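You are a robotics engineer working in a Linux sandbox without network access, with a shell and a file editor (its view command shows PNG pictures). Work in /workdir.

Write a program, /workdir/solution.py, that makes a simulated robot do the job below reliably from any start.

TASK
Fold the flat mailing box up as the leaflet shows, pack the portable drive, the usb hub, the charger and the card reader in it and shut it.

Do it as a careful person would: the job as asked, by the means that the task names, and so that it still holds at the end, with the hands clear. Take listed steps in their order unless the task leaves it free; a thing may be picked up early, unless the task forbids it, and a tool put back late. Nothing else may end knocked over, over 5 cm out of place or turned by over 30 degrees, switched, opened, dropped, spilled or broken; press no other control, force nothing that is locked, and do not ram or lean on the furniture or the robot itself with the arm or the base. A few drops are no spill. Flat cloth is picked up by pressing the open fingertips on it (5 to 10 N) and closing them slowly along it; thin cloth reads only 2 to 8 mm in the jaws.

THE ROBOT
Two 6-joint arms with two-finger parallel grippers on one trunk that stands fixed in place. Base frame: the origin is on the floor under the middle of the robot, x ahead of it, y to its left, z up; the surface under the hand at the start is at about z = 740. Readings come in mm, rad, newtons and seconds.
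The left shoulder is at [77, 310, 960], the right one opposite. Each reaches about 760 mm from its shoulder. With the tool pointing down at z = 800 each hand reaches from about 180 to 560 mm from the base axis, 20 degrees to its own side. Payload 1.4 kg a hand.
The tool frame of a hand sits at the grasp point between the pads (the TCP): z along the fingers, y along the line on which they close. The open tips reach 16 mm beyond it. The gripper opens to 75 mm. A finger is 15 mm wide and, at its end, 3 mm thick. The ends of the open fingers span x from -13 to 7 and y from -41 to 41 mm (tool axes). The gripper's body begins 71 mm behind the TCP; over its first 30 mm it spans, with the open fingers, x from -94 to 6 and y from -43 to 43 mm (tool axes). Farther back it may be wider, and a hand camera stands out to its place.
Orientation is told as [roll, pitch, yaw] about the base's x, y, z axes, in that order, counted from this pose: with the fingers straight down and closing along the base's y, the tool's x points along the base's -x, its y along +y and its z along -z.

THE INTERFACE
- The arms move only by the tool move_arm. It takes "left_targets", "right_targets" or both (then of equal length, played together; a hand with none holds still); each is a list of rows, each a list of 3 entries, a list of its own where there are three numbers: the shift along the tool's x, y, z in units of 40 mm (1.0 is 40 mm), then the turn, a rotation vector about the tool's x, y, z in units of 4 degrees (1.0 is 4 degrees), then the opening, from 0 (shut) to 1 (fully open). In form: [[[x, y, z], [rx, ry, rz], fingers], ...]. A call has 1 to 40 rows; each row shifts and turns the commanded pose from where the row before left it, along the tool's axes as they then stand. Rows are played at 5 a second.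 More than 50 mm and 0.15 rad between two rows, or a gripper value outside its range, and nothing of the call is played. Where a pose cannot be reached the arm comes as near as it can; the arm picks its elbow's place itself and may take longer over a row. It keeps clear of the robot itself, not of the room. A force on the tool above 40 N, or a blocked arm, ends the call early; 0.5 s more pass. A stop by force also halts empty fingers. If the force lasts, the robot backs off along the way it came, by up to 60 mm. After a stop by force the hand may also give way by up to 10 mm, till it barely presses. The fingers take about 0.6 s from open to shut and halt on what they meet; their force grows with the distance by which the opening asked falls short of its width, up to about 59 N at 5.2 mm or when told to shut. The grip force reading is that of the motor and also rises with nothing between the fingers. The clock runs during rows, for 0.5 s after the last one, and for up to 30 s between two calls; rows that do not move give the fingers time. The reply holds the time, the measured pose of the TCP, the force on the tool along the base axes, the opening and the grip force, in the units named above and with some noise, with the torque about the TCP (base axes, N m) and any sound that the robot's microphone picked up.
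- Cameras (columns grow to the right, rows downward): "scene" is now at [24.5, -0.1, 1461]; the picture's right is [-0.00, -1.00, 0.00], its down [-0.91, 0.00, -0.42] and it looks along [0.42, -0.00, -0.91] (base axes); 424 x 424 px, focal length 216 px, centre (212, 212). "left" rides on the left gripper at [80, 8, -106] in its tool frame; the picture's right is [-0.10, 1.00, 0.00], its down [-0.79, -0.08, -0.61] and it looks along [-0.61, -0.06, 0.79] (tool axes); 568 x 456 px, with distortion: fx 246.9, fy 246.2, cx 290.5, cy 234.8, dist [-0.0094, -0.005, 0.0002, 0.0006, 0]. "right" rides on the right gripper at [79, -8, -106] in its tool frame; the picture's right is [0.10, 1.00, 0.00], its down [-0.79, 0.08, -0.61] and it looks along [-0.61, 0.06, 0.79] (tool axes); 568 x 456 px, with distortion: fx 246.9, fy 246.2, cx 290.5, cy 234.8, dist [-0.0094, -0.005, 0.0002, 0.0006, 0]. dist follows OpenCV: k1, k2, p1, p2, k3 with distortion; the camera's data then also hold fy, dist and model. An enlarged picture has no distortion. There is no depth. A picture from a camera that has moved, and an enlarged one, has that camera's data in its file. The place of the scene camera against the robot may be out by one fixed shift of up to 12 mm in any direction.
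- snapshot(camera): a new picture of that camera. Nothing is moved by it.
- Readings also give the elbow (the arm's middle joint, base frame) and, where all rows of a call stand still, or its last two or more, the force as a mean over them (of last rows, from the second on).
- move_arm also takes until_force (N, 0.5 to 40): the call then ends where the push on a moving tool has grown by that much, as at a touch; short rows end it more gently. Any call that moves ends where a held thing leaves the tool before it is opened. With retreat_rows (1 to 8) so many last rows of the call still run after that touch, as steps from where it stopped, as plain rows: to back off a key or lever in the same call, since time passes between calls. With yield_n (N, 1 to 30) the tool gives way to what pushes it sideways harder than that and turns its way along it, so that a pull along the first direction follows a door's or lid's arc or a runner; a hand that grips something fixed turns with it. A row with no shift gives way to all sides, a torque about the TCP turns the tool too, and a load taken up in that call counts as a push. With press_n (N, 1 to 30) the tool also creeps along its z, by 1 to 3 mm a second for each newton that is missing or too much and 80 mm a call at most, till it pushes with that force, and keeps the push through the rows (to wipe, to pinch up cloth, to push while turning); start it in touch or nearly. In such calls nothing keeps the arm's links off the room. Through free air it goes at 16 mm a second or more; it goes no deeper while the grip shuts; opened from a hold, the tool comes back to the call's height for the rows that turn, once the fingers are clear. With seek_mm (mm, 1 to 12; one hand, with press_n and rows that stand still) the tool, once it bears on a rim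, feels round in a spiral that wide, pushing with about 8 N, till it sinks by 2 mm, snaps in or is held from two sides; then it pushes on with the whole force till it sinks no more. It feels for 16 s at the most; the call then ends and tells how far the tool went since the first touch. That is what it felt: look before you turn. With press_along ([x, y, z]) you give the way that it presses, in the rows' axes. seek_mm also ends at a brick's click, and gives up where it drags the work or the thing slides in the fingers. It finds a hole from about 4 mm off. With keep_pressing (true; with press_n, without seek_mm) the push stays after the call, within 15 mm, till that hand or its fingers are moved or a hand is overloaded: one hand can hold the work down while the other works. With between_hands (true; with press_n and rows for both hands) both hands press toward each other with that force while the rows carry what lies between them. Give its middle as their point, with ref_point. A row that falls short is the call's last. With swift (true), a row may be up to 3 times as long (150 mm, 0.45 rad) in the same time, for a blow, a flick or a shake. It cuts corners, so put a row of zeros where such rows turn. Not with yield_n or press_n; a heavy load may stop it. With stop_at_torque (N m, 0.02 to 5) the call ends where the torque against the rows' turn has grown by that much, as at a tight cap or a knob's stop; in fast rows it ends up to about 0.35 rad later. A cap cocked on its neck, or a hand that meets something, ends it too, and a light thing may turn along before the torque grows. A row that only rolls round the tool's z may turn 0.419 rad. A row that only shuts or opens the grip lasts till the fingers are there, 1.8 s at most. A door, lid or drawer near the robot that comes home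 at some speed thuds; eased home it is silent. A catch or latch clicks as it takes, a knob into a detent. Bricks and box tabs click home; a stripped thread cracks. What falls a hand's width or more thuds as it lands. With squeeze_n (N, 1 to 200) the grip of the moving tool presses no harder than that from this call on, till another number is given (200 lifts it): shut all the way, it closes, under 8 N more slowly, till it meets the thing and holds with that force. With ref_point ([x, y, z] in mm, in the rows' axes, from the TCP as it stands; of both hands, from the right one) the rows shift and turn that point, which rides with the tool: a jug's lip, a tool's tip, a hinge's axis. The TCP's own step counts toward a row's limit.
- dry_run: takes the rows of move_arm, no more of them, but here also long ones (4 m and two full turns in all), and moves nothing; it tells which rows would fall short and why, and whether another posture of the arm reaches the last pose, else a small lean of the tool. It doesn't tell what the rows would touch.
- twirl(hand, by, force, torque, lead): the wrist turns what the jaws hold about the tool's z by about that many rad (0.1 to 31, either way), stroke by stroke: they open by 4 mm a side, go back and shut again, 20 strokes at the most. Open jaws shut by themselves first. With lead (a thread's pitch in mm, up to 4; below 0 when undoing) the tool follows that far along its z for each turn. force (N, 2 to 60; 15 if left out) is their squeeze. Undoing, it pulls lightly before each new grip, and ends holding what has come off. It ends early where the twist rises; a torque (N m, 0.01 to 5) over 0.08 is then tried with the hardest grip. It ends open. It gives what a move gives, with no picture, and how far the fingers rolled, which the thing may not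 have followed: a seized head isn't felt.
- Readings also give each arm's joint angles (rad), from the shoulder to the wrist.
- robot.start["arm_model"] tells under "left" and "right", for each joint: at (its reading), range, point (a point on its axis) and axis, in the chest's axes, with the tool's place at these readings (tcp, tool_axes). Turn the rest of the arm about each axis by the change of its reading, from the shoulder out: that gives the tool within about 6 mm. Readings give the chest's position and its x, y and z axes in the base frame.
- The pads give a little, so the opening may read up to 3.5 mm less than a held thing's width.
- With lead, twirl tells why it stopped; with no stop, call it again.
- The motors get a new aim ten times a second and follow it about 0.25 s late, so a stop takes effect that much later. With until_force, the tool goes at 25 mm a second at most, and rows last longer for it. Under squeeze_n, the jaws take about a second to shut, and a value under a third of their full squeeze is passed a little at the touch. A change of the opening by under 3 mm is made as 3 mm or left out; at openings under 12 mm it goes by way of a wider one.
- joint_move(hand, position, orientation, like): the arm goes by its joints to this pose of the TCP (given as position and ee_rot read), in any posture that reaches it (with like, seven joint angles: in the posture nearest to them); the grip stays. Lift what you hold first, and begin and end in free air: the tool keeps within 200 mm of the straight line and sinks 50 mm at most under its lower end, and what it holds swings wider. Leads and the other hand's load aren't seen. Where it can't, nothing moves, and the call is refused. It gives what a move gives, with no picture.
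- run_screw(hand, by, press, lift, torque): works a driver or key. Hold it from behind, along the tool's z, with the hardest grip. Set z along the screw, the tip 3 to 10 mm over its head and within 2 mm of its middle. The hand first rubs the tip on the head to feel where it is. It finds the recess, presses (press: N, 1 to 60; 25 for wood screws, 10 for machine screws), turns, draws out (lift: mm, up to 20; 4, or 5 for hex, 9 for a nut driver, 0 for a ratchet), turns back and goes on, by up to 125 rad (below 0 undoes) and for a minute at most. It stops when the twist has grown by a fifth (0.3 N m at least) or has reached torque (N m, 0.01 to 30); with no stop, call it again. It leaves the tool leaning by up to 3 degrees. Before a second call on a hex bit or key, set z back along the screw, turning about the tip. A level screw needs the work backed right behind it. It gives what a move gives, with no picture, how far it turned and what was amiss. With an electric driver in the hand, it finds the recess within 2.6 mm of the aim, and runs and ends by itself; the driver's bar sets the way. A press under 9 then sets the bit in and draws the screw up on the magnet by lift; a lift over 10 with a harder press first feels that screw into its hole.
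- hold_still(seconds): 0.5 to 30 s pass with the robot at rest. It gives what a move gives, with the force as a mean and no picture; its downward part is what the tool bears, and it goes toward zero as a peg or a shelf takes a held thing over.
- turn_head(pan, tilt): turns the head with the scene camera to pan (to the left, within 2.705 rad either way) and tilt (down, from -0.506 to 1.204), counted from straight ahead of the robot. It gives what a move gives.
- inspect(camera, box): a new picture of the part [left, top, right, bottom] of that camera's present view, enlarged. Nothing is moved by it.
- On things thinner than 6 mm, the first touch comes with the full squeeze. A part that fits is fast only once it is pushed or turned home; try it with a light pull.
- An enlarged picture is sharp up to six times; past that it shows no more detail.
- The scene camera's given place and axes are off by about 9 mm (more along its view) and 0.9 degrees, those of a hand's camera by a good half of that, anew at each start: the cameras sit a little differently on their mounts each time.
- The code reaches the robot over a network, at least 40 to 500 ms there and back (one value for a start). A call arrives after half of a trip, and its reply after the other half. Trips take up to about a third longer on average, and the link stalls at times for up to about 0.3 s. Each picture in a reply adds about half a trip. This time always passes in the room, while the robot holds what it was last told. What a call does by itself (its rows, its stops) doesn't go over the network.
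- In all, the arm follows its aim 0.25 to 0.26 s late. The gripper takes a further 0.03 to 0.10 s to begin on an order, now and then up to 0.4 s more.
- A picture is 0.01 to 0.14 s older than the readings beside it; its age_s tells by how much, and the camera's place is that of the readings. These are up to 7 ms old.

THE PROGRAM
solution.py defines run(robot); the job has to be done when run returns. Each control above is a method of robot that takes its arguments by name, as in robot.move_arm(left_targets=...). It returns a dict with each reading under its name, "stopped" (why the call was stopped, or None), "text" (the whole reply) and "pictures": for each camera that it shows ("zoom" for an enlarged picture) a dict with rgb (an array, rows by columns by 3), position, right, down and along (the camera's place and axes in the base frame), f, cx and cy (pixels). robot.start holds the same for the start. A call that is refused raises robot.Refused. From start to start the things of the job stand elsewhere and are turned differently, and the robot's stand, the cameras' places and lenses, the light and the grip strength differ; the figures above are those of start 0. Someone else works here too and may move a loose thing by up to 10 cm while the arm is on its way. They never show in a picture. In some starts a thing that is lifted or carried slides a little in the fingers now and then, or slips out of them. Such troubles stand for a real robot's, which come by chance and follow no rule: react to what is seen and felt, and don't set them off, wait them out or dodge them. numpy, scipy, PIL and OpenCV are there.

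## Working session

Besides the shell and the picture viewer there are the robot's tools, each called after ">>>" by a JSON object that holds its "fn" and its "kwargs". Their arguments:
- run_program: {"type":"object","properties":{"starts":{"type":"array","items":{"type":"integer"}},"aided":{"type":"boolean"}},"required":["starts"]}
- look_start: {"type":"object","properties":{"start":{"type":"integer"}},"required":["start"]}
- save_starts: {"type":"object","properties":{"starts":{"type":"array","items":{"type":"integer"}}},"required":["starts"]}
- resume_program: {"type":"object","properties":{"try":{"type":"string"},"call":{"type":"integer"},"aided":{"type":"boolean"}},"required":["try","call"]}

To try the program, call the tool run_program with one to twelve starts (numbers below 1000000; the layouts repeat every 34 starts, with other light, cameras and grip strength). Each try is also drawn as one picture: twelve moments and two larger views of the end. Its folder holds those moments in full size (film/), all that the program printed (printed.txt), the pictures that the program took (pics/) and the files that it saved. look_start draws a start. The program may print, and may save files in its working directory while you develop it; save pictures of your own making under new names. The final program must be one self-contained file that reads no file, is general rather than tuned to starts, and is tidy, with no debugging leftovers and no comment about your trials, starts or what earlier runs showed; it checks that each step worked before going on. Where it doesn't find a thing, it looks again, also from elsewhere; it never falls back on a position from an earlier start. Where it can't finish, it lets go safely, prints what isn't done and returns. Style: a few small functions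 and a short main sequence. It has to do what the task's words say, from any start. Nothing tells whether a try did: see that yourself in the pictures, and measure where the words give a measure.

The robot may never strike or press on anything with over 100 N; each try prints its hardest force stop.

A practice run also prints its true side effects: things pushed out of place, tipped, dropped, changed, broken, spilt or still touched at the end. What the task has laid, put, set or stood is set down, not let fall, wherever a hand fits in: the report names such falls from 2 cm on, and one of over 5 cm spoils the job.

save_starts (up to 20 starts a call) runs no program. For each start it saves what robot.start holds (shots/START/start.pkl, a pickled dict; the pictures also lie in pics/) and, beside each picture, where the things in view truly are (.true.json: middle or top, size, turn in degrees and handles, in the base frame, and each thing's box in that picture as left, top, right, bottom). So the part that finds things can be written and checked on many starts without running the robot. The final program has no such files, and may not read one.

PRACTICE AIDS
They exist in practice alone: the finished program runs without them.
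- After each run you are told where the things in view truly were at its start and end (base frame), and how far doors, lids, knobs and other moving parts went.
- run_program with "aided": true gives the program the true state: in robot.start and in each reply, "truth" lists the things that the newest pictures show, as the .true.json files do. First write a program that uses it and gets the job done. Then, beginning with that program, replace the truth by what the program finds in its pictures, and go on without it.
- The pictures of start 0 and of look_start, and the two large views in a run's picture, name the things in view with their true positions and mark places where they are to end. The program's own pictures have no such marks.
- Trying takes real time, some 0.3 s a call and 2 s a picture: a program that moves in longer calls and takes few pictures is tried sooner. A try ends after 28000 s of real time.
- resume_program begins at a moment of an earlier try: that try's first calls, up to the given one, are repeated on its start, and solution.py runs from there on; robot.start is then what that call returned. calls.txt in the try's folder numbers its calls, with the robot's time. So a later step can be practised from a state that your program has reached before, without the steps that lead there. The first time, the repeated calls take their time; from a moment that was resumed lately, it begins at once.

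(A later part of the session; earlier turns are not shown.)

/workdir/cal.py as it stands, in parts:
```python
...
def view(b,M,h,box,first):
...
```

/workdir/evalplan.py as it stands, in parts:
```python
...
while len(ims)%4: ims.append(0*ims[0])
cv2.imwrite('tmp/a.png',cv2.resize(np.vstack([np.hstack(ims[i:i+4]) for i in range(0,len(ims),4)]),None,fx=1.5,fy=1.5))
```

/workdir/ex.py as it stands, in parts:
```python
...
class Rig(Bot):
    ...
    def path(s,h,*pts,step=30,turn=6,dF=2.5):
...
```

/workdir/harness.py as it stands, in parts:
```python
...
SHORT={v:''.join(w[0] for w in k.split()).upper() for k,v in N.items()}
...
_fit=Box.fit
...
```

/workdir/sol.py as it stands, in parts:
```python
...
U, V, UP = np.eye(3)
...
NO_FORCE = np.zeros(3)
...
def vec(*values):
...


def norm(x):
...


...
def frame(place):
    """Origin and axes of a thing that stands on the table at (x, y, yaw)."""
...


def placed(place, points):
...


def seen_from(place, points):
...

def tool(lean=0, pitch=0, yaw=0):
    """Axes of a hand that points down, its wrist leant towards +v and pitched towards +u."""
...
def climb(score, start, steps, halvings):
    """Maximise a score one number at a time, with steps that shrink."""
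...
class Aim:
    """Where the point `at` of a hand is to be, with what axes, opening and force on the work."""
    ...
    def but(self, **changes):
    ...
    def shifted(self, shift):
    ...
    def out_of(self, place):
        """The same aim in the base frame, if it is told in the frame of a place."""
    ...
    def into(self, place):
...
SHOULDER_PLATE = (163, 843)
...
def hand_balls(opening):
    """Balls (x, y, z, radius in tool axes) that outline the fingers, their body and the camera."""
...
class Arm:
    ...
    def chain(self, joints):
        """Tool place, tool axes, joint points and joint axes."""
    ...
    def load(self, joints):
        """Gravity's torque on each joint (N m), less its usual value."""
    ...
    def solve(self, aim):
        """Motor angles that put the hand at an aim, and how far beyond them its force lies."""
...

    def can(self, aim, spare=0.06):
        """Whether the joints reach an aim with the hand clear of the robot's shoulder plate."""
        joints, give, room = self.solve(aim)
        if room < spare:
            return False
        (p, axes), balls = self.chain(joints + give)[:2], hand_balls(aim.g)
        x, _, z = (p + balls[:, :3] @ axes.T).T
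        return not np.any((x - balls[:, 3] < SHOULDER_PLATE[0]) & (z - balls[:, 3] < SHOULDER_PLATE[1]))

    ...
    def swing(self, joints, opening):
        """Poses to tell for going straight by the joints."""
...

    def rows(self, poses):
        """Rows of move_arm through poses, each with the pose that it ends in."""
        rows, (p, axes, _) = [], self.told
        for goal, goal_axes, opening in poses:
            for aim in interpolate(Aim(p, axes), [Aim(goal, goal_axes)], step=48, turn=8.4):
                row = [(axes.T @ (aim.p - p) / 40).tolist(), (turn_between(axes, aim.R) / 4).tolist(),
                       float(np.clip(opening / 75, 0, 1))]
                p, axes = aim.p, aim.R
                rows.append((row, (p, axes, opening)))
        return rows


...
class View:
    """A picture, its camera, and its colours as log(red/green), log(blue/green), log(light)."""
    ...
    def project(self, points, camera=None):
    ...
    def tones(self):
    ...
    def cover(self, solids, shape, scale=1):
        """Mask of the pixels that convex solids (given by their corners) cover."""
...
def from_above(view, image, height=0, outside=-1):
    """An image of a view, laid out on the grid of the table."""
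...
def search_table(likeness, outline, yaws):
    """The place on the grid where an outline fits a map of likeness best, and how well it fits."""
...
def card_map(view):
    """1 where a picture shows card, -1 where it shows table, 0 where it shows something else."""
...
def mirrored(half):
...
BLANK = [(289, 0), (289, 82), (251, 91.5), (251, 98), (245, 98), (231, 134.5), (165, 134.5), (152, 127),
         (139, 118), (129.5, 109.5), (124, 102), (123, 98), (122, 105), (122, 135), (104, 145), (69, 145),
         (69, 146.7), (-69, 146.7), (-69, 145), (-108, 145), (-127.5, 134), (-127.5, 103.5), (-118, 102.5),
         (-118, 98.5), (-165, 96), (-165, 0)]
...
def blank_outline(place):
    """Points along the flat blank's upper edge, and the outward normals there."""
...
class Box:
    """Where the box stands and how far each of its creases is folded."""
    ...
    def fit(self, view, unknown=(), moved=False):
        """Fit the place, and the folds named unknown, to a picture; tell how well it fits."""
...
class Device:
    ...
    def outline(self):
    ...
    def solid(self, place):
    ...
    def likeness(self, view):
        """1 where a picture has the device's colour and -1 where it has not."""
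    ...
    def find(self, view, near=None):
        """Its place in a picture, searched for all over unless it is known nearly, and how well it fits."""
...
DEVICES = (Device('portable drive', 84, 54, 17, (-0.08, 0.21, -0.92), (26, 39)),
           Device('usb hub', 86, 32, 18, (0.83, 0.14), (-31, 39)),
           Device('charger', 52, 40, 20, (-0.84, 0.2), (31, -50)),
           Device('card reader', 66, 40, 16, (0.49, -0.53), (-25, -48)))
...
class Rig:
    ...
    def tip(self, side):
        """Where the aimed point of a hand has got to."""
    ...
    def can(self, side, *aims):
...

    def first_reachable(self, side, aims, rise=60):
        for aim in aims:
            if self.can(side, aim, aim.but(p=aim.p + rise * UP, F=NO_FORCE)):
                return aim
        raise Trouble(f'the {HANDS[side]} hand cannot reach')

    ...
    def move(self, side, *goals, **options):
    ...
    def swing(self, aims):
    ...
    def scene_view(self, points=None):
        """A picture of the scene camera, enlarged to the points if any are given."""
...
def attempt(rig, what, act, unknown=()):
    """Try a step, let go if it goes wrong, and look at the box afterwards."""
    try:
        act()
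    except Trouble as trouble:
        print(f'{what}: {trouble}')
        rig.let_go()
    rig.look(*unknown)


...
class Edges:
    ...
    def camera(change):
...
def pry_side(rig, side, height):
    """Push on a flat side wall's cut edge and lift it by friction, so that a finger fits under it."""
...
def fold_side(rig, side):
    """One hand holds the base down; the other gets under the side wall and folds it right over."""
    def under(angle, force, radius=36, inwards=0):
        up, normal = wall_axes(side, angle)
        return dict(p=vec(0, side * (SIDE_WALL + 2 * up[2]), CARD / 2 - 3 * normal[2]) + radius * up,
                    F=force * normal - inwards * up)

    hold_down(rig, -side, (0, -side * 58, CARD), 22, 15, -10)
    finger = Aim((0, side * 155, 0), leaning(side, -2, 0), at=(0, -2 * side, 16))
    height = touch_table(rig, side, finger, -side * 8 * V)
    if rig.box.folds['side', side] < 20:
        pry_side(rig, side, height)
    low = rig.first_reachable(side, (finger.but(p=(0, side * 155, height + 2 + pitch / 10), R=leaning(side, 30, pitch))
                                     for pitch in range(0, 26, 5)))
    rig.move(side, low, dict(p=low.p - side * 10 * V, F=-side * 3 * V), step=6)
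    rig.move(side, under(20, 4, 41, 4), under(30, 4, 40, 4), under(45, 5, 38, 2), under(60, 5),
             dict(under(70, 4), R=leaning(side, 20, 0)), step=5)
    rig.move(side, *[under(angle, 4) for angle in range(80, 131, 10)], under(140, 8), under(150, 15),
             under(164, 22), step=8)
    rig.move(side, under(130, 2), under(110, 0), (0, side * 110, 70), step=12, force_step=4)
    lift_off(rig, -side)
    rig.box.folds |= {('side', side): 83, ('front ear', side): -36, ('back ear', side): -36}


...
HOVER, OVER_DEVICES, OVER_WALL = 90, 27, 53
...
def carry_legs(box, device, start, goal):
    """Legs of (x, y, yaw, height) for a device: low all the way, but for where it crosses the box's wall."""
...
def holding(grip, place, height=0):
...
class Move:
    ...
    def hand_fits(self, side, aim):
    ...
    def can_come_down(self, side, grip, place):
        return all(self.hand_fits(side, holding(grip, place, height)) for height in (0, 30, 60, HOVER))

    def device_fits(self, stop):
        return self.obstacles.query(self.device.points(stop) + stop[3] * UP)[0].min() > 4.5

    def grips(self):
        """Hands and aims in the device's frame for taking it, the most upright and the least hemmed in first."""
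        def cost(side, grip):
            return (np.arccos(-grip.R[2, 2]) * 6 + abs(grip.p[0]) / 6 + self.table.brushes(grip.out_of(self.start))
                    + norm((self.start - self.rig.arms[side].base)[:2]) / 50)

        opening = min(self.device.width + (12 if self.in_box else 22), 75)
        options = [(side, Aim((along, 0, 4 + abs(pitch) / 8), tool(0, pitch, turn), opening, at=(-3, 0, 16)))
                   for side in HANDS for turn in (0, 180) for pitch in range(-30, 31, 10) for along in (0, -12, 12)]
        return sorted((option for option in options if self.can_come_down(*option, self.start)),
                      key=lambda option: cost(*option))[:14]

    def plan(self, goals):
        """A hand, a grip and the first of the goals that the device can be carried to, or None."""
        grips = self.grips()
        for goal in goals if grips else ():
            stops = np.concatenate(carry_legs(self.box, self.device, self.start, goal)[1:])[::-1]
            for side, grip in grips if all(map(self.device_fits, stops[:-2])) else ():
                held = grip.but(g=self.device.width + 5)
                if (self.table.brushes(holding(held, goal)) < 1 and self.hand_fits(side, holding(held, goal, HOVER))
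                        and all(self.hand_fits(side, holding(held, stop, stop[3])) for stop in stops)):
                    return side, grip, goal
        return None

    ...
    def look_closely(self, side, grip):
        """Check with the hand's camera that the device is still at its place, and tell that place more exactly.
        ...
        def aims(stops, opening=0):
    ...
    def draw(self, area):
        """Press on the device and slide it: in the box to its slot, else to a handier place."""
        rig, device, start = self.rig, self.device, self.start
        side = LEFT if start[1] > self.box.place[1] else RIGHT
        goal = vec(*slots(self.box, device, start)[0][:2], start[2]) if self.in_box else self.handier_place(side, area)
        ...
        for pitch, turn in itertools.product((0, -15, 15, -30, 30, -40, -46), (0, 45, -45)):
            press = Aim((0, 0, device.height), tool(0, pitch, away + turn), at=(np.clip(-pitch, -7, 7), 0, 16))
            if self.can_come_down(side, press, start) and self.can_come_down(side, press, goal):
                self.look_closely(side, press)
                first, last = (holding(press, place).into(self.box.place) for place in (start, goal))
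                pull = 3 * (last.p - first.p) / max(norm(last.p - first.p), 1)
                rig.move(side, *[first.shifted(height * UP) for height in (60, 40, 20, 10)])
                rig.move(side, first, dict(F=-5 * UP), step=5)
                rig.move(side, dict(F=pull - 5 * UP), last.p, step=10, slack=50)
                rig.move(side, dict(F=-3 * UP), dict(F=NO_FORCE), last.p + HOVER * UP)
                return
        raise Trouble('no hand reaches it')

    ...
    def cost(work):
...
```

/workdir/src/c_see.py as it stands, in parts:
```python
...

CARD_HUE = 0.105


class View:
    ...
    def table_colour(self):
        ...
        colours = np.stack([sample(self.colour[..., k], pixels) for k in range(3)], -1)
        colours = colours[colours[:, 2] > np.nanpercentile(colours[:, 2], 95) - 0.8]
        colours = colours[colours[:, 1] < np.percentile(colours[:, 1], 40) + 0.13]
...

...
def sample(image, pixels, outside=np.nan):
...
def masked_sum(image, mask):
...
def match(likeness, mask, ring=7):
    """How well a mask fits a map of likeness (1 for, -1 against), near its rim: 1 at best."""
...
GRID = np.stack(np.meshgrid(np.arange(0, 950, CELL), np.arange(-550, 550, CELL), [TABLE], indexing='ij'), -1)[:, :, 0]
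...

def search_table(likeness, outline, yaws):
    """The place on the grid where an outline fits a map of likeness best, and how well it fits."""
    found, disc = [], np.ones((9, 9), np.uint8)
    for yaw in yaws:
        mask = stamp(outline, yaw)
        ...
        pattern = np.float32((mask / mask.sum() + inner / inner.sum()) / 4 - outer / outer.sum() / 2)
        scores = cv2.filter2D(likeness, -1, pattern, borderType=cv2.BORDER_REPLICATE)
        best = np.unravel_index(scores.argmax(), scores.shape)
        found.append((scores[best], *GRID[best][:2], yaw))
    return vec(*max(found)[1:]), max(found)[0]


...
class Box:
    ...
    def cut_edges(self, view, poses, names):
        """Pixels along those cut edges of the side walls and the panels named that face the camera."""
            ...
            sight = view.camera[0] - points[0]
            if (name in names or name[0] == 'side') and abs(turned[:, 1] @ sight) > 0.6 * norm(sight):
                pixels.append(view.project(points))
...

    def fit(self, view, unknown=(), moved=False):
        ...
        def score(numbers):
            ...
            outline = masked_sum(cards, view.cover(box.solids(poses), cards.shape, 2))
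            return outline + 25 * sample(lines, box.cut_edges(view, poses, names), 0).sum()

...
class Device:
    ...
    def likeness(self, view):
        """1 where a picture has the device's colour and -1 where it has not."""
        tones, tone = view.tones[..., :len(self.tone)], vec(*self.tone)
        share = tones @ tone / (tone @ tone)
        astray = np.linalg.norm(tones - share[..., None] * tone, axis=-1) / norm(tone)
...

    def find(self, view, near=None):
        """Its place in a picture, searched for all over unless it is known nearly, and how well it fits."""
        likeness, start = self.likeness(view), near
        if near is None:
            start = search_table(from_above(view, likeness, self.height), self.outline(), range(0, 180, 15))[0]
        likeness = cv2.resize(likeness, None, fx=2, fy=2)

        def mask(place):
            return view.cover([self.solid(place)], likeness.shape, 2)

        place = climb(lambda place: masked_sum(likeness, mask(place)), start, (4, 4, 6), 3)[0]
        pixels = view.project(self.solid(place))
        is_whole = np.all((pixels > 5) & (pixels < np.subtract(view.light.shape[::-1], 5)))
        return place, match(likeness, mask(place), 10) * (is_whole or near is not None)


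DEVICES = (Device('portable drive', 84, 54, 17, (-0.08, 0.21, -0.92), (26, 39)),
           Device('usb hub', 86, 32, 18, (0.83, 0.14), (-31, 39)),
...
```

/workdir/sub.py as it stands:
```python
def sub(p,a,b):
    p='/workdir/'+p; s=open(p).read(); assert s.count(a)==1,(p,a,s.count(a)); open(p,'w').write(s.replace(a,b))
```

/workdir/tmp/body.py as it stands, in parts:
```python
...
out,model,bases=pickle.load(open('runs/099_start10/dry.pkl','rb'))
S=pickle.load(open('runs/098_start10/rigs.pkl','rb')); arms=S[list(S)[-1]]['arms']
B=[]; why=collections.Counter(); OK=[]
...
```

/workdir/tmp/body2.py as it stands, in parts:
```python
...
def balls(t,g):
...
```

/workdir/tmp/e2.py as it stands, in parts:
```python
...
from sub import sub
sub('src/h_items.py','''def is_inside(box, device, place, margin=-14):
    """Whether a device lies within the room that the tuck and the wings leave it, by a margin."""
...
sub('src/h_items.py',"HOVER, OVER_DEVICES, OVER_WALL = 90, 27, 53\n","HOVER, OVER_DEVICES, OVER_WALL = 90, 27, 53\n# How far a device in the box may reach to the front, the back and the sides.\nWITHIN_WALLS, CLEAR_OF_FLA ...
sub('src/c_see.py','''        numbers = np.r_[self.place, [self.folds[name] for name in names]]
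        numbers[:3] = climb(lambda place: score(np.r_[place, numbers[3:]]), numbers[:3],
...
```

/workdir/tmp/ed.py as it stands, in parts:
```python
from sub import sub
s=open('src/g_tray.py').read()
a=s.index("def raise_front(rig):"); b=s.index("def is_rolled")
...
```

```bash
cd /workdir && grep -h -E " draw:" runs/09[058]*/trace.txt runs/08*/trace.txt | cut -c1-150 | head -60; cat evalitems.py | head -30
```

```text
155 draw:1461 l[199 201 28] lag[1 0 0] F[0 0 1]  
156 draw:1462 l[199 201 17] lag[1 0 1] F[2 0 6]  
157 draw:1463 l[98 279 18] lag[7 -5 0] F[3 -1 6] hub:505,174,9,y171 
158 draw:1464 l[105 275 107] lag[0 -1 1] F[0 -1 0]  
169 draw:1461 r[142 -192 29] lag[1 2 1] F[2 0 1]  
170 draw:1462 r[140 -192 17] lag[3 2 3] F[0 0 6]  
171 draw:1463 r[22 -239 17] lag[10 3 3] F[2 1 6] cha:495,-343,10,y-169 
172 draw:1464 r[31 -236 109] lag[1 0 1] F[0 1 -2]  
175 draw:1461 l[204 238 27] lag[2 1 1] F[0 0 0]  
176 draw:1462 l[203 239 17] lag[3 0 1] F[-1 0 6]  
177 draw:1463 l[89 281 18] lag[4 -1 0] F[2 -1 5] hub:520,136,9,y155 
178 draw:1464 l[93 280 109] lag[1 0 -1] F[0 0 0]  
175 draw:1477 r[153 -271 26] lag[4 1 0] F[-1 0 1]  
176 draw:1478 r[152 -270 14] lag[5 1 2] F[0 0 5]  
177 draw:1479 r[32 -246 13] lag[7 -2 3] F[3 0 7] rea:491,-241,8,y-174 
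178 draw:1480 r[38 -249 106] lag[1 1 0] F[0 0 -1]  
155 draw:1477 l[205 223 28] lag[0 0 0] F[0 0 0]  
156 draw:1478 l[204 223 17] lag[1 -1 1] F[0 0 6]  
157 draw:1479 l[78 259 1] lag[12 -1 17] F[3 0 2] hub:673,110,9,y-175 
158 draw:1480 l[92 258 104] lag[-2 0 4] F[0 -1 -1]  
155 draw:1461 l[199 197 28] lag[2 2 0] F[1 -1 0]  
156 draw:1462 l[198 197 17] lag[3 1 1] F[2 0 8]  
157 draw:1463 l[98 280 18] lag[6 -5 0] F[2 -1 5] hub:503,178,9,y172 
158 draw:1464 l[104 276 107] lag[0 -2 1] F[-2 1 0]  
169 draw:1461 r[140 -186 29] lag[1 0 1] F[1 0 1]  
170 draw:1462 r[137 -186 17] lag[3 0 3] F[0 0 5]  
171 draw:1463 r[19 -239 17] lag[11 4 3] F[3 1 5] cha:496,-347,10,y-169 
172 draw:1464 r[30 -235 110] lag[1 0 0] F[0 1 -1]  
155 draw:1461 l[249 242 27] lag[1 0 1] F[-1 -1 1]  
156 draw:1462 l[248 241 17] lag[2 0 1] F[2 -1 6]  
157 draw:1463 l[129 259 17] lag[3 -1 1] F[2 -1 6] hub:551,186,9,y-63 
158 draw:1464 l[130 260 107] lag[2 -2 1] F[1 0 -2]  
174 draw:1461 l[205 235 28] lag[3 0 0] F[0 0 1]  
175 draw:1462 l[204 235 17] lag[3 0 1] F[-4 1 7]  
176 draw:1463 l[149 310 18] lag[1 -5 0] F[3 -3 6] hub:573,170,9,y156 
177 draw:1464 l[151 307 107] lag[-1 -1 1] F[-1 0 -1]  
155 draw:1463 l[199 197 28] lag[1 1 0] F[0 0 0]  
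156 draw:1464 l[199 198 18] lag[2 0 0] F[1 0 6]  
157 draw:1465 l[98 278 17] lag[6 -5 1] F[3 -1 6] hub:503,176,9,y172 
158 draw:1466 l[103 273 107] lag[1 0 1] F[-1 0 -1]  
242 draw:1463 r[144 -186 37] lag[-4 0 -7] F[1 -1 2]  
243 draw:1464 r[137 -185 18] lag[4 -1 2] F[1 0 6]  
244 draw:1465 r[9 -205 17] lag[13 1 3] F[3 1 5] cha:482,-315,10,y-168 
245 draw:1466 r[23 -204 115] lag[0 0 -5] F[-1 -1 -1]  
155 draw:1463 l[249 240 28] lag[1 0 0] F[0 0 0]  
156 draw:1464 l[247 240 16] lag[3 1 2] F[-3 0 6]  
157 draw:1465 l[128 258 17] lag[5 0 1] F[2 0 7] hub:550,186,9,y-63 
158 draw:1466 l[131 258 107] lag[2 -1 1] F[1 0 -1]  
174 draw:1463 l[205 234 29] lag[2 0 -1] F[1 1 2]  
175 draw:1464 l[204 234 17] lag[3 0 1] F[-1 1 7]  
176 draw:1465 l[147 314 18] lag[2 -6 0] F[2 -2 5] hub:571,175,9,y156 
177 draw:1466 l[152 310 109] lag[-3 -2 -1] F[1 0 -1]  
import pickle,glob,time,sys,numpy as np,cv2
from sol import *
np.set_printoptions(precision=2,suppress=True,linewidth=200)
def load(n):
    pic,cam,place,(folds,tp,T)=pickle.load(open(f'runs/075_start{n}/over.pkl','rb')); v=View(pic); v.camera=cam
    return v,place,tp,T
NS=[1,2,3,4,7,9,10,12,14,15,17,18]
if __name__=='__main__':
  ims=[]
  for n in NS:
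    v,place,tp,T=load(n); t=time.time(); out=[]
    bp,bs=search_table(from_above(v,card_map(v)),np.array(mirrored(BLANK)),range(-60,61,2))
    for d in DEVICES:
        p,q=d.find(v); t_=T[d.name]; true=vec(*t_['centre'][:2],t_['yaw']+90)
        e=seen_from(place,vec(*p[:2],TABLE))[:2]-seen_from(tp,vec(*true[:2],TABLE))[:2]
        m=v.cover([d.solid(p)],v.light.shape); m=cv2.erode(m,np.ones((5,5)))>0
        out.append(f"{q:.2f} {e[0]:.0f},{e[1]:.0f},{(p[2]-place[2]-true[2]+tp[2]+90)%180-90:.0f}")
    print(n,f'{bs:.2f}',' | '.join(out),f'{time.time()-t:.1f}')
    h,b,l=[from_above(v,v.tones[...,k],0,-3) for k in range(3)]
    ims.append(np.dstack([np.clip(128+120*from_above(v,np.maximum(DEVICES[k].likeness(v),DEVICES[k+2].likeness(v))),0,255) for k in (0,1,1)]).astype(np.uint8)[::-1,::-1][40:200,0:255])
  for k,name in enumerate('abc'):
    cv2.imwrite(f'tmp/{name}.png',cv2.resize(np.vstack([np.hstack(ims[i:i+4]) for i in range(0,12,4)])[...,k],None,fx=1.6,fy=1.6))
```

```bash
cd /workdir && cat > overs.py <<'EOF'
"""all overview pictures of a run, as Views with the calibrated camera"""
import sys,pickle,glob,json,cv2; sys.path.insert(0,'/workdir')
import numpy as np
from sol import *
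np.set_printoptions(precision=2,suppress=True,linewidth=200)
def pic(f):
    d=json.load(open(f[:-3]+'json')); d['rgb']=cv2.imread(f)[...,::-1].copy(); return d
def overviews(run):
    S=pickle.load(open(f'runs/{run}/rigs.pkl','rb')); fix=S[list(S)[-1]]['scene_fix']; out=[]
    for f in sorted(glob.glob(f'runs/{run}/pics/*_zoom.png')):
        d=json.load(open(f[:-3]+'json'))
        if d['f']<520 and int(f.split('/')[-1][:3])>140:
            v=View(pic(f)); v.camera=v.camera[0]+fix[0],fix[1]@v.camera[1]; out.append((f,v))
    return out
EOF
cat runs/098_start12/pics/505_zoom.json | head -c 700; cat > tmp/t.py <<'EOF'
import sys; sys.path.insert(0,'/workdir')
from overs import *
ims=[]
for run in ('098_start12','098_start9','095_start7','095_start1','095_start2','095_start3'):
    O=overviews(run); print(run,len(O))
    for f,v in (O[0],O[-1]):
        d=DEVICES[0]; lk=from_above(v,d.likeness(v),17); lk[:,230:]=-1
        p=search_table(lk,d.outline(),range(0,180,15))[0]; p,q=d.find(v,p)
        m=v.cover([d.solid(p)],v.light.shape); inner=cv2.erode(m,np.ones((5,5)))>0; ring=(cv2.dilate(m,np.ones((11,11)))-cv2.dilate(m,np.ones((3,3))))>0
        print(' ',p,round(q,2),np.percentile(v.tones[inner],[25,50,75],0).T.ravel(),'ring',np.percentile(v.tones[ring],[25,50,75],0).T.ravel())
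    c=np.int32(v.project(placed(p,[0,0,0]))); crop=lambda a:cv2.resize(a[c[1]-50:c[1]+50,c[0]-50:c[0]+50],(250,250))
    ims.append(np.vstack([crop(v.picture['rgb'][...,::-1]),cv2.cvtColor(crop(np.uint8((d.likeness(v)+1)*127)),cv2.COLOR_GRAY2BGR)]))
cv2.imwrite('tmp/a.png',np.hstack(ims))
EOF
python3 tmp/t.py
```

```text
{"position": [36.9, -0.1, 1471.8], "right": [-0.0011, -1.0, 0.0], "down": [-0.8422, 0.0009, -0.5392], "along": [0.5392, -0.0006, -0.8422], "f": 329.1, "cx": 214.5, "cy": 180.7, "age_s": 0.031}098_start12 12
  [329. 252.  72.] 0.76 [-0.1  -0.09 -0.07  0.2   0.23  0.25 -0.9  -0.88 -0.79] ring [-0.01 -0.01 -0.    0.02  0.03  0.04 -0.1  -0.01  0.05]
  [370.5  17.   91.5] 0.58 [-0.09 -0.08 -0.06  0.19  0.22  0.23 -1.05 -1.02 -0.89] ring [ 0.09  0.1   0.12 -0.06 -0.05 -0.03 -0.92 -0.76 -0.53]
098_start9 12
  [363.   246.5  173.25] 0.81 [-0.09 -0.08 -0.07  0.19  0.22  0.23 -0.94 -0.92 -0.84] ring [-0.01 -0.    0.    0.01  0.02  0.03 -0.09  0.    0.07]
  [412.   55.5  90. ] 0.56 [-0.08 -0.07 -0.06  0.18  0.21  0.22 -1.06 -1.04 -0.86] ring [ 0.1   0.11  0.19 -0.06 -0.05 -0.02 -0.85 -0.65 -0.5 ]
095_start7 14
  [334.  92. 126.] 0.78 [-0.08 -0.07 -0.05  0.17  0.19  0.21 -0.95 -0.91 -0.87] ring [-0.01 -0.    0.   -0.    0.    0.01 -0.1  -0.04  0.  ]
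  [376.5 -30.    0. ] 0.68 [-0.08 -0.06 -0.04  0.17  0.19  0.21 -1.1  -1.06 -1.  ] ring [ 0.11  0.13  0.18 -0.1  -0.07 -0.04 -1.06 -0.95 -0.84]
095_start1 11
  [301. 241.  81.] 0.77 [-0.1  -0.08 -0.07  0.19  0.22  0.24 -0.89 -0.86 -0.8 ] ring [-0.01 -0.01 -0.    0.01  0.02  0.03 -0.1  -0.04  0.03]
  [388.   81.5  -3. ] 0.57 [-0.09 -0.07 -0.06  0.18  0.21  0.23 -1.   -0.96 -0.91] ring [ 0.09  0.11  0.13 -0.07 -0.05 -0.03 -0.91 -0.83 -0.77]
095_start2 13
  [366. 210. 129.] 0.77 [-0.08 -0.07 -0.06  0.19  0.22  0.23 -0.92 -0.91 -0.83] ring [-0.01 -0.    0.    0.01  0.02  0.03 -0.06  0.    0.07]
  [372.5 -28.    0. ] 0.58 [-0.07 -0.06 -0.05  0.17  0.2   0.21 -1.01 -0.99 -0.93] ring [ 0.1   0.11  0.13 -0.07 -0.06 -0.05 -0.94 -0.85 -0.75]
095_start3 11
  [278.5  270.5   95.25] 0.77 [-0.11 -0.1  -0.08  0.19  0.23  0.24 -0.88 -0.85 -0.78] ring [-0.01 -0.01 -0.    0.02  0.02  0.03 -0.15 -0.03  0.08]
  [359.5  74.5   1.5] 0.6 [-0.1  -0.09 -0.07  0.18  0.21  0.22 -1.07 -1.03 -0.91] ring [ 0.08  0.09  0.11 -0.06 -0.05 -0.03 -1.12 -1.02 -0.83]
```

View /workdir/tmp/a.png

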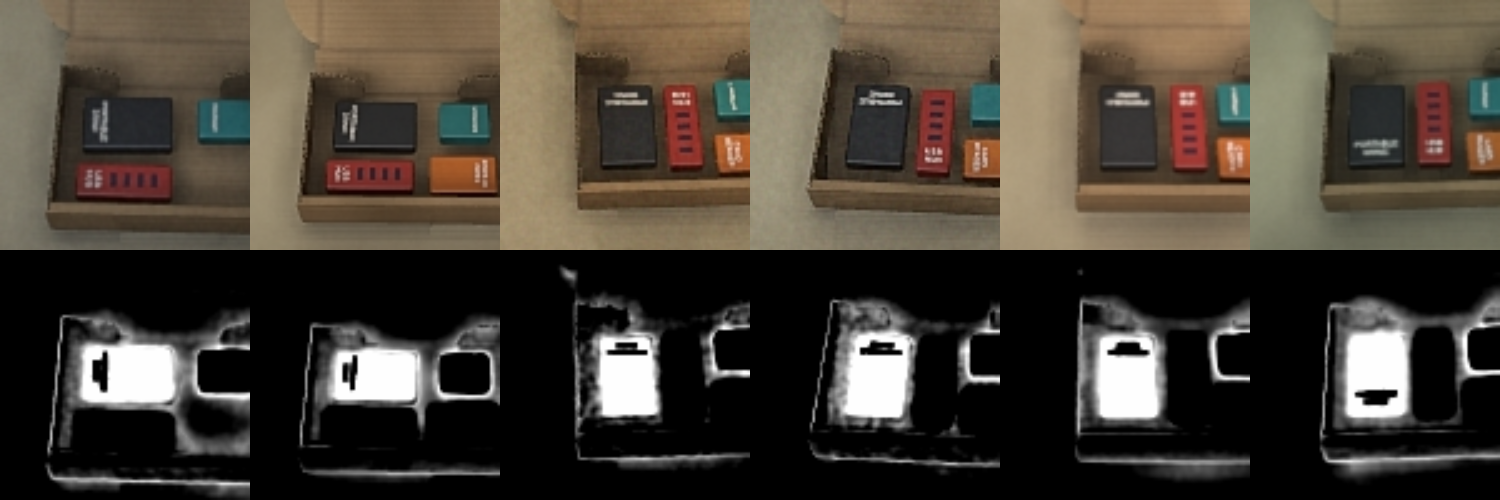

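```bash
cd /workdir && grep -n "search_table" src/*.py && cat > tmp/e3.py <<'EOF'
import sys; sys.path.insert(0,'/workdir')
from sub import sub
sub('src/c_see.py','''def search_table(likeness, outline, yaws):
    """The place on the grid where an outline fits a map of likeness best, and how well it fits."""
    found, disc = [], np.ones((9, 9), np.uint8)
''','''def search_table(likeness, outline, yaws):
    """Yield the places on the grid where an outline fits a map of likeness, the best first."""
    scores, disc = [], np.ones((9, 9), np.uint8)
''')
sub('src/c_see.py','''        scores = cv2.filter2D(likeness, -1, pattern, borderType=cv2.BORDER_REPLICATE)
        best = np.unravel_index(scores.argmax(), scores.shape)
        found.append((scores[best], *GRID[best][:2], yaw))
    return vec(*max(found)[1:]), max(found)[0]
''','''        scores.append(cv2.filter2D(likeness, -1, pattern, borderType=cv2.BORDER_REPLICATE))
    scores = np.array(scores)
    while True:
        turn, row, column = np.unravel_index(scores.argmax(), scores.shape)
        yield vec(*GRID[row, column, :2], yaws[turn])
        scores[:, np.linalg.norm(GRID - GRID[row, column], axis=-1) < 70] = -1
''')
sub('src/c_see.py','''        tones, tone = view.tones[..., :len(self.tone)], vec(*self.tone)
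''','''        tones, tone = (view.tones * (1, 1, 0.25))[..., :len(self.tone)], vec(*self.tone)
''')
sub('src/c_see.py',"(-0.08, 0.21, -0.92)","(-0.08, 0.21, -0.24)")
sub('src/c_see.py','''        likeness, start = self.likeness(view), near
        if near is None:
            start = search_table(from_above(view, likeness, self.height), self.outline(), range(0, 180, 15))[0]
        likeness = cv2.resize(likeness, None, fx=2, fy=2)

        def mask(place):
            return view.cover([self.solid(place)], likeness.shape, 2)

        place = climb(lambda place: masked_sum(likeness, mask(place)), start, (4, 4, 6), 3)[0]
        pixels = view.project(self.solid(place))
        is_whole = np.all((pixels > 5) & (pixels < np.subtract(view.light.shape[::-1], 5)))
        return place, match(likeness, mask(place), 10) * (is_whole or near is not None)
''','''        likeness = self.likeness(view)
        fine = cv2.resize(likeness, None, fx=2, fy=2)

        def mask(place):
            return view.cover([self.solid(place)], fine.shape, 2)

        def fitted(start):
            place = climb(lambda place: masked_sum(fine, mask(place)), start, (4, 4, 6), 3)[0]
            pixels = view.project(self.solid(place))
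            is_whole = np.all((pixels > 5) & (pixels < np.subtract(likeness.shape[::-1], 5)))
            return place, match(fine, mask(place), 10) * (is_whole or near is not None)

        if near is not None:
            return fitted(near)
        likely = search_table(from_above(view, likeness, self.height), self.outline(), range(0, 180, 15))
        return max(map(fitted, itertools.islice(likely, 3)), key=lambda found: found[1])
''')
sub('src/c_see.py','''        colours = colours[colours[:, 2] > np.nanpercentile''','''        if np.isnan(colours).mean() > 0.96:
            colours = self.colour[::6, ::6].reshape(-1, 3)
        colours = colours[colours[:, 2] > np.nanpercentile''')
sub('src/c_see.py',"abs(turned[:, 1] @ sight) > 0.6 * norm(sight)","abs(turned[:, 1] @ sight) > EDGE_MIN * norm(sight)")
sub('src/c_see.py',"25 * sample(lines, box.cut_edges(view, poses, names), 0).sum()","25 * (sample(lines, box.cut_edges(view, poses, names), 0) - EDGE_OFF).sum()")
sub('src/c_see.py',"CARD_HUE = 0.105\n","CARD_HUE = 0.105\nEDGE_MIN, EDGE_OFF = 0.6, 0\n")
EOF
python3 tmp/e3.py; sed -n 1,200p src/e_calibrate.py
```

```text
src/c_see.py:91:def search_table(likeness, outline, yaws):
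src/c_see.py:293:            start = search_table(from_above(view, likeness, self.height), self.outline(), range(0, 180, 15))[0]
src/e_calibrate.py:151:        place, score = search_table(from_above(view, card_map(view)), np.array(mirrored(BLANK)), range(-60, 61, 2))
# ------------------------------------------------------------------------------------ calibration
# The flat blank is a pattern of known shape. The scene camera and both hand cameras are matched to
# its outline, which ties the arms, the cameras and the table together.

def find_edges(view, pixels, normals, reach):
    """How far along each normal the card ends, and how clear that edge is."""
    steps = np.arange(-reach - 4, reach + 4.01, 0.5)
    lines, across = pixels[:, None] + normals[:, None] * steps[:, None], normals[:, None, ::-1] * [1, -1]
    hue = np.mean([sample(view.colour[..., 0], lines + across * k) for k in (-1.5, 0, 1.5)], 0)
    drop = convolve1d(np.nan_to_num(hue), np.r_[-np.ones(6), 0, np.ones(6)] / 6, axis=1)
    light = sample(view.light, lines, 0)
    even = minimum_filter1d(light, 15) > np.maximum(0.6 * maximum_filter1d(light, 15), 45)
    drop = np.where(even & (abs(steps) <= reach) & (drop < 0.2), drop, 0)
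    best = np.clip(np.argmax(drop * (1 - 0.3 * (steps / reach) ** 2), 1), 1, len(steps) - 2)
    before, peak, after = (drop[np.arange(len(pixels)), best + k] for k in (-1, 0, 1))
    between = np.clip((before - after) / 2 / np.minimum(before - 2 * peak + after, -1e-9), -1, 1)
    return steps[best] + 0.5 * between * ((before > 0) & (after > 0)), peak


@dataclass
class Edges:
    """Points of the blank's outline, the pixels where a view shows them and the edge's normals there."""
    view: View
    points: np.ndarray
    pixels: np.ndarray
    normals: np.ndarray

    def misses(self, camera, points=None):
        shown = self.view.project(self.points if points is None else points, camera)
        return ((shown - self.pixels) * self.normals).sum(1)

    def only(self, keep):
        return Edges(self.view, self.points[keep], self.pixels[keep], self.normals[keep])


def match_blank(view, place, reaches):
    """Move a view's camera till the blank's outline lies on the picture's edges; give those edges."""
    points, outward = blank_outline(place)
    (at, axes), change = view.camera, np.zeros(6)

    def camera(change):
        return at + change[:3], rot(change[3:], 0.3) @ axes

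    for reach in reaches:
        pixels = view.project(points)
        normals = (view.project(points + np.cross(UP, outward)) - pixels)[:, ::-1] * [1, -1]
        normals /= np.linalg.norm(normals, axis=1)[:, None] + 1e-9
        normals *= np.sign(((view.project(points + outward) - pixels) * normals).sum(1))[:, None]
        offsets, clearness = find_edges(view, pixels, normals, reach)
        edges = Edges(view, points, pixels + normals * offsets[:, None], normals).only(clearness > 0.055)
        change = least_squares(lambda x: np.r_[edges.misses(camera(x)), x / 30], change,
                               loss='cauchy', f_scale=max(0.7, reach / 5)).x
        view.camera = camera(change)
    near = abs(edges.misses(view.camera)) < 1.2
    return edges.only(near) if near.sum() > max(90, 0.8 * len(near)) else None


def point_camera(view, place):
    """Turn a view's camera, by up to 13 degrees, till the blank's outline lies near the card's edges."""
    points, outward = (part[::3] for part in blank_outline(place))
    lit = cv2.erode(view.light, np.ones((5, 5))) > 50
    hue = np.where(lit, cv2.GaussianBlur(view.colour[..., 0], (0, 0), 2), np.nan)

    def score(camera):
        inner, outer = (sample(hue, view.project(points + k * outward, camera)) for k in (-9, 9))
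        return np.where(inner - outer < 0.2, np.clip(inner - outer, -0.05, 0.1), 0).sum()

    turns = itertools.product(np.arange(-13, 13.1, 1.3), np.arange(-13, 13.1, 1.3), range(-9, 10, 3))
    view.camera = max(((view.camera[0], view.camera[1] @ rot(turn)) for turn in turns), key=score)


def finger_end(side):
    return vec(6, 38.6 * side, 16)


def find_fingertip(view, mount, side):
    """The pixel where an open finger ends in its own camera's picture, or nan."""
    guess, root = (view.project(finger_end(side) + vec(0, 2.2 * side, -24) * k, mount) for k in (0, 1))
    along = (guess - root) / norm(guess - root)
    across = vec(-along[1], along[0])
    s, t = np.meshgrid(np.arange(-45, 28, 0.25), np.arange(-30, 30, 0.25), indexing='ij')
    red = cv2.GaussianBlur(np.float32(view.picture['rgb'][..., 0]), (0, 0), 0.5)
    patch = sample(red, guess + s[..., None] * along + t[..., None] * across)
    dark, bright = np.percentile(patch[:40], 15), np.median(patch[-100:])
    labels = cv2.connectedComponents(np.uint8(patch < (dark + bright) / 2))[1]
    finger = labels == np.bincount(labels[0], minlength=2)[1:].argmax() + 1
    width = finger.sum(1)
    end = np.nonzero(width >= 8)[0].max(initial=0)
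    if bright < 1.7 * dark or not 40 <= end <= len(width) - 8 or width[end - 20] > 50 or width[end - 39] > 70:
        return vec(np.nan, np.nan)
    rows = slice(end - 14, end - 4)
    return guess + along * s[end, 0] + across * t[rows][finger[rows]].mean()


def fit_arm(arm, sights):
    """Find the errors of an arm that explain what its camera saw: the blank, and its own fingertips."""
    view, loads = sights[0][1].view, [arm.load(joints) for joints, _, _ in sights]
    tips = [tips for _, _, tips in sights if np.isfinite(tips).all()]

    def misses(errors):
        parts = [errors / ERROR_SIZE]
        for (joints, edges, _), load in zip(sights, loads):
            parts.append(edges.misses(arm.true_camera(joints, errors, load)) * 4.5 / len(edges.points) ** 0.5)
        if tips:
            ends = view.project(np.array([finger_end(side) for side in HANDS]), arm.true_mount(errors))
            parts.append((ends - np.median(tips, 0)).ravel() / 0.15)
        return np.concatenate(parts)

    fit = least_squares(misses, arm.errors, x_scale=ERROR_SIZE, max_nfev=12)
    arm.errors = fit.x
    return np.sqrt(2 * fit.cost / len(sights))


def viewing_poses(arm, place, chance):
    """Joint angles of varied poses over the table from which the hand's camera sees much of the blank."""
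    points, poses = blank_outline(place)[0], []
    while len(poses) < 22:
        p = chance.uniform((290, -120, TABLE + 85), (500, 120, TABLE + 140))
        yaw, pitch, roll = chance.uniform((-110, -25, -30), (110, 30, 30))
        axes = tool(0, pitch, yaw - 30 * arm.side) @ rot(U, roll)
        camera = p + axes @ arm.mount[0]
        x, y, z = ((points - camera) @ axes @ arm.mount[1]).T
        in_sight = np.sum((abs(x) < z) & (y < 0.25 * z) & (y > -0.85 * z))
        if (in_sight >= (170 if poses else 220) and camera[0] > 220 and (p + axes @ WRIST)[0] < 560
                and arm.can(Aim(p, axes, 75, at=np.zeros(3)), 0.2)):
            poses.append(arm.joints(p, axes))
    return poses[:1] + sorted(poses[1:], key=lambda joints: joints[5])


def calibrate_arm(rig, side, chance):
    arm, sights = rig.arms[side], []
    arm.errors = np.zeros(len(ERROR_SIZE))
    for joints in viewing_poses(arm, rig.box.place, chance):
        rig.swing_joints({side: (joints, 75)})
        view = rig.hand_view(side)
        if len(sights) < 2:
            point_camera(view, rig.box.place)
        edges = match_blank(view, rig.box.place, (20, 12, 6, 3))
        if edges:
            sights.append((rig.joints(side), edges, [find_fingertip(view, arm.mount, k) for k in HANDS]))
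            if len(sights) < 5:
                fit_arm(arm, sights)
    return len(sights) >= 14 and fit_arm(arm, sights) < 12


def locate_blank(rig):
    """Find the blank with the scene camera, turning the head if it has to."""
    for pan, tilt in ((0, 1.0), (0, 1.1), (0.2, 1.0), (-0.2, 1.0)):
        rig.robot.turn_head(pan=pan, tilt=tilt)
        view = rig.scene_view()
        place, score = search_table(from_above(view, card_map(view)), np.array(mirrored(BLANK)), range(-60, 61, 2))
        view, rig.box = rig.scene_view(blank_outline(place)[0]), Box(place)
        rig.box.fit(view)
        at, axes = view.camera
        if score > 0.4 and match_blank(view, rig.box.place, (10, 6, 3)):
            rig.scene_fix = view.camera[0] - at, view.camera[1] @ axes.T
            return
    raise GiveUp('finding the flat box')


def calibrate(rig):
    """Calibrate the scene camera and each arm; an arm is done again if the blank moved meanwhile."""
    locate_blank(rig)
    rig.look()
    chance = np.random.default_rng(2)
    for side in HANDS:
        for _ in range(3):
            before, good = rig.box.place, calibrate_arm(rig, side, chance)
            rig.look()
            if good and norm(rig.box.place - before) < 2:
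                break
        else:
            raise GiveUp(f'calibrating the {HANDS[side]} arm')
    middles = {arm: arm.joints(vec(360, 0, TABLE + 40), DOWN) for arm in rig.arms.values()}
    shift = np.mean([arm.chain(j)[0] - arm.true_pose(j)[0] for arm, j in middles.items()], 0) * [1, 1, 0]
    for arm in rig.arms.values():
        arm.errors[6:9] += shift
    rig.scene_fix = rig.scene_fix[0] + shift, rig.scene_fix[1]
    rig.box.place = rig.box.place + shift
```

```bash
cd /workdir && cat > tmp/e4.py <<'EOF'
import sys; sys.path.insert(0,'/workdir')
from sub import sub
sub('src/e_calibrate.py','''        place, score = search_table(from_above(view, card_map(view)), np.array(mirrored(BLANK)), range(-60, 61, 2))
        view, rig.box = rig.scene_view(blank_outline(place)[0]), Box(place)
        rig.box.fit(view)
        at, axes = view.camera
        if score > 0.4 and match''','''        place = next(search_table(from_above(view, card_map(view)), np.array(mirrored(BLANK)), range(-60, 61, 2)))
        view, rig.box = rig.scene_view(blank_outline(place)[0]), Box(place)
        at, axes = view.camera
        if rig.box.fit(view) > 0.4 and match''')
sub('src/b_arm.py','''    def can(self, aim, spare=0.06):
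        """Whether the joints reach an aim with the hand clear of the robot's shoulder plate."""
''','''    def can(self, aim, spare=0.06, gap=0):
        """Whether the joints reach an aim with the hand a gap clear of the robot's shoulder plate."""
''')
sub('src/b_arm.py',"(p, axes), balls = self.chain(joints + give)[:2], hand_balls(aim.g)\n        x, _, z = (p + balls[:, :3] @ axes.T).T\n        return not np.any((x - balls[:, 3] < SHOULDER_PLATE[0]) & (z - balls[:, 3] < SHOULDER_PLATE[1]))",
 "(p, axes), balls = self.chain(joints + give)[:2], hand_balls(aim.g)\n        x, _, z = (p + balls[:, :3] @ axes.T).T - balls[:, 3] - gap\n        return not np.any((x < SHOULDER_PLATE[0]) & (z < SHOULDER_PLATE[1]))")
sub('src/b_arm.py','''    def rows(self, poses):''','''    def rows(self, poses, step=48, turn=8.4):''')
sub('src/b_arm.py',"[Aim(goal, goal_axes)], step=48, turn=8.4):","[Aim(goal, goal_axes)], step, turn):")
sub('src/d_rig.py','''    def first_reachable(self, side, aims, rise=60):
        for aim in aims:
            if self.can(side, aim, aim.but(p=aim.p + rise * UP, F=NO_FORCE)):
                return aim
''','''    def clears_body(self, side, aims):
        """Whether a way through aims in the base frame is clear of the robot's body; near it, the robot is asked."""
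        arm = self.arms[side]
        if all(arm.can(aim, 0, 45) for aim in aims):
            return True
        joints = [sum(arm.solve(aim.shifted(-3 * U))[:2]) for aim in aims]
        poses = arm.swing(joints[0], aims[0].g)[-28:] + [(*arm.chain(j)[:2], aim.g) for j, aim in zip(joints, aims)]
        rows = [row for row, _ in arm.rows(poses, 900, 180)]
        return 'body' not in self.robot.dry_run(**{arm.name + '_targets': rows})['text']

    def first_reachable(self, side, aims, rise=60):
        for aim in aims:
            way = aim.but(p=aim.p + rise * UP, F=NO_FORCE), aim
            if self.can(side, *way) and self.clears_body(side, [aim.out_of(self.box.place) for aim in way]):
                return aim
''')
sub('src/d_rig.py','''    except Trouble as trouble:
        print(f'{what}: {trouble}')''','''    except (Trouble, rig.robot.Refused) as trouble:
        print(f'{what}: {trouble}')''')
sub('src/h_items.py','''        return all(self.hand_fits(side, holding(grip, place, height)) for height in (0, 30, 60, HOVER))
''','''        return all(self.hand_fits(side, holding(grip, place, height)) for height in (0, 30, 60, HOVER))

    def clears_body(self, side, grip, *stops):
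        way = [holding(grip.but(g=75), self.start, HOVER), holding(grip, self.start)]
        return self.rig.clears_body(side, way + [holding(grip, stop, stop[3]) for stop in stops])
''')
sub('src/h_items.py','''        return sorted((option for option in options if self.can_come_down(*option, self.start)),
                      key=lambda option: cost(*option))[:14]
''','''        options = sorted((option for option in options if self.can_come_down(*option, self.start)),
                         key=lambda option: cost(*option))
        return [option for option in options[:14] if self.clears_body(*option)]
''')
sub('src/h_items.py','''            stops = np.concatenate(carry_legs(self.box, self.device, self.start, goal)[1:])[::-1]
''','''            legs = carry_legs(self.box, self.device, self.start, goal)
            stops, turns = np.concatenate(legs[1:])[::-1], [leg[k] for leg in legs for k in (len(leg) // 2, -1)]
''')
sub('src/h_items.py','''                        and all(self.hand_fits(side, holding(held, stop, stop[3])) for stop in stops)):
''','''                        and all(self.hand_fits(side, holding(held, stop, stop[3])) for stop in stops)
                        and self.clears_body(side, held, *turns[1:], (*goal, HOVER))):
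''')
sub('src/h_items.py','''            press = Aim((0, 0, device.height), tool(0, pitch, away + turn), at=(np.clip(-pitch, -7, 7), 0, 16))
            if self.can_come_down(side, press, start) and self.can_come_down(side, press, goal):
                self.look_closely(side, press)
                first, last = (holding(press, place).into(self.box.place) for place in (start, goal))
                pull = 3 * (last.p - first.p) / max(norm(last.p - first.p), 1)
                rig.move(side, *[first.shifted(height * UP) for height in (60, 40, 20, 10)])
                rig.move(side, first, dict(F=-5 * UP), step=5)
                rig.move(side, dict(F=pull - 5 * UP), last.p, step=10, slack=50)
                rig.move(side, dict(F=-3 * UP), dict(F=NO_FORCE), last.p + HOVER * UP)
                return
''','''            touch = Aim((0, 0, device.height), tool(0, pitch, away + turn), at=(np.clip(-pitch, -7, 7), 0, 16))
            way = seen_from(start, frame(goal)[0])
            pull = touch.but(F=4.3 * way / max(norm(way), 1) - 8 * UP)
            if (self.can_come_down(side, touch, start) and self.can_come_down(side, touch, goal)
                    and rig.arms[side].can(holding(pull, start), 0.03)
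                    and self.clears_body(side, pull, (*goal, 0))):
                self.look_closely(side, touch)
                first, last = holding(touch, start).into(self.box.place), holding(pull, goal).into(self.box.place)
                rig.move(side, *[first.shifted(height * UP) for height in (60, 40, 20, 10)])
                rig.move(side, first, dict(F=-8 * UP), step=5)
                rig.move(side, dict(F=last.F), last, step=10, slack=50)
                rig.move(side, dict(F=-3 * UP), dict(F=NO_FORCE), last.p + HOVER * UP)
                return
''')
sub('src/g_tray.py','''    if rig.box.folds['side', side] < 20:
        pry_side(rig, side, height)
''','''    if rig.box.folds['side', side] > 20:
        rig.move(side, dict(F=-side * 5 * V - 2 * UP), slack=99)
    if side * rig.tip(side)[1] > 134:
        pry_side(rig, side, height)
''')
EOF
python3 tmp/e4.py && ./build.sh && cat > tmp/t.py <<'EOF'
import sys,pickle,glob; sys.path.insert(0,'/workdir')
import sol,copy,numpy as np
from sol import *
from harness import SHORT,_fit
np.set_printoptions(precision=1,suppress=True,linewidth=200)
for r in sorted(glob.glob('runs/09[58]*/looks.pkl')):
    for L in pickle.load(open(r,'rb')):
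        if L['unknown'] and any(k[0] in('side','wing','front ear') for k in L['unknown']):
            v=View(L['pic']); v.camera=L['camera']; out=[]
            for sol.EDGE_MIN,sol.EDGE_OFF in ((0.6,0),(0.4,0.2),(0.4,0.35)):
                b=copy.deepcopy(L['prior']); _fit(b,v,L['unknown'],L['moved']); out.append(np.array([b.folds[k] for k in L['unknown']]))
            if np.ptp(out,axis=0).max()>6: print(r[5:16],[SHORT[k] for k in L['unknown']],'true',vec(*[L['folds'].get(k,np.nan) for k in L['unknown']]),*out)
EOF
python3 tmp/t.py; cat > tmp/t2.py <<'EOF'
import sys; sys.path.insert(0,'/workdir')
from overs import *
for run in ('098_start12','098_start9','098_start10','098_start14','095_start7','095_start1','095_start2','095_start3'):
    O=overviews(run); Q=np.array([[d.find(v)[1] for d in DEVICES] for f,v in O]); print(run,len(O),'min',Q.min(0),'last',Q[-1])
EOF
python3 tmp/t2.py
```

```text
1814 sol.py
098_start10 ['RS', 'RFE', 'RBE'] true [ 0.  0. nan] [58.  -1.5 41. ] [58.  -2.  31.5] [58.  -2.  31.5]
098_start12 12 min [0.53 0.78 0.72 0.68] last [0.57 0.78 0.73 0.71]
098_start9 12 min [0.47 0.76 0.73 0.67] last [0.48 0.79 0.78 0.67]
098_start10 7 min [0.6  0.67 0.72 0.76] last [0.62 0.67 0.72 0.77]
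098_start14 3 min [0.62 0.72 0.68 0.64] last [0.63 0.72 0.68 0.64]
095_start7 14 min [0.46 0.67 0.67 0.76] last [0.49 0.82 0.73 0.83]
095_start1 11 min [0.55 0.75 0.73 0.74] last [0.56 0.84 0.79 0.78]
095_start2 13 min [0.53 0.72 0.64 0.71] last [0.54 0.84 0.73 0.82]
095_start3 11 min [0.6  0.71 0.75 0.65] last [0.62 0.84 0.79 0.81]
```

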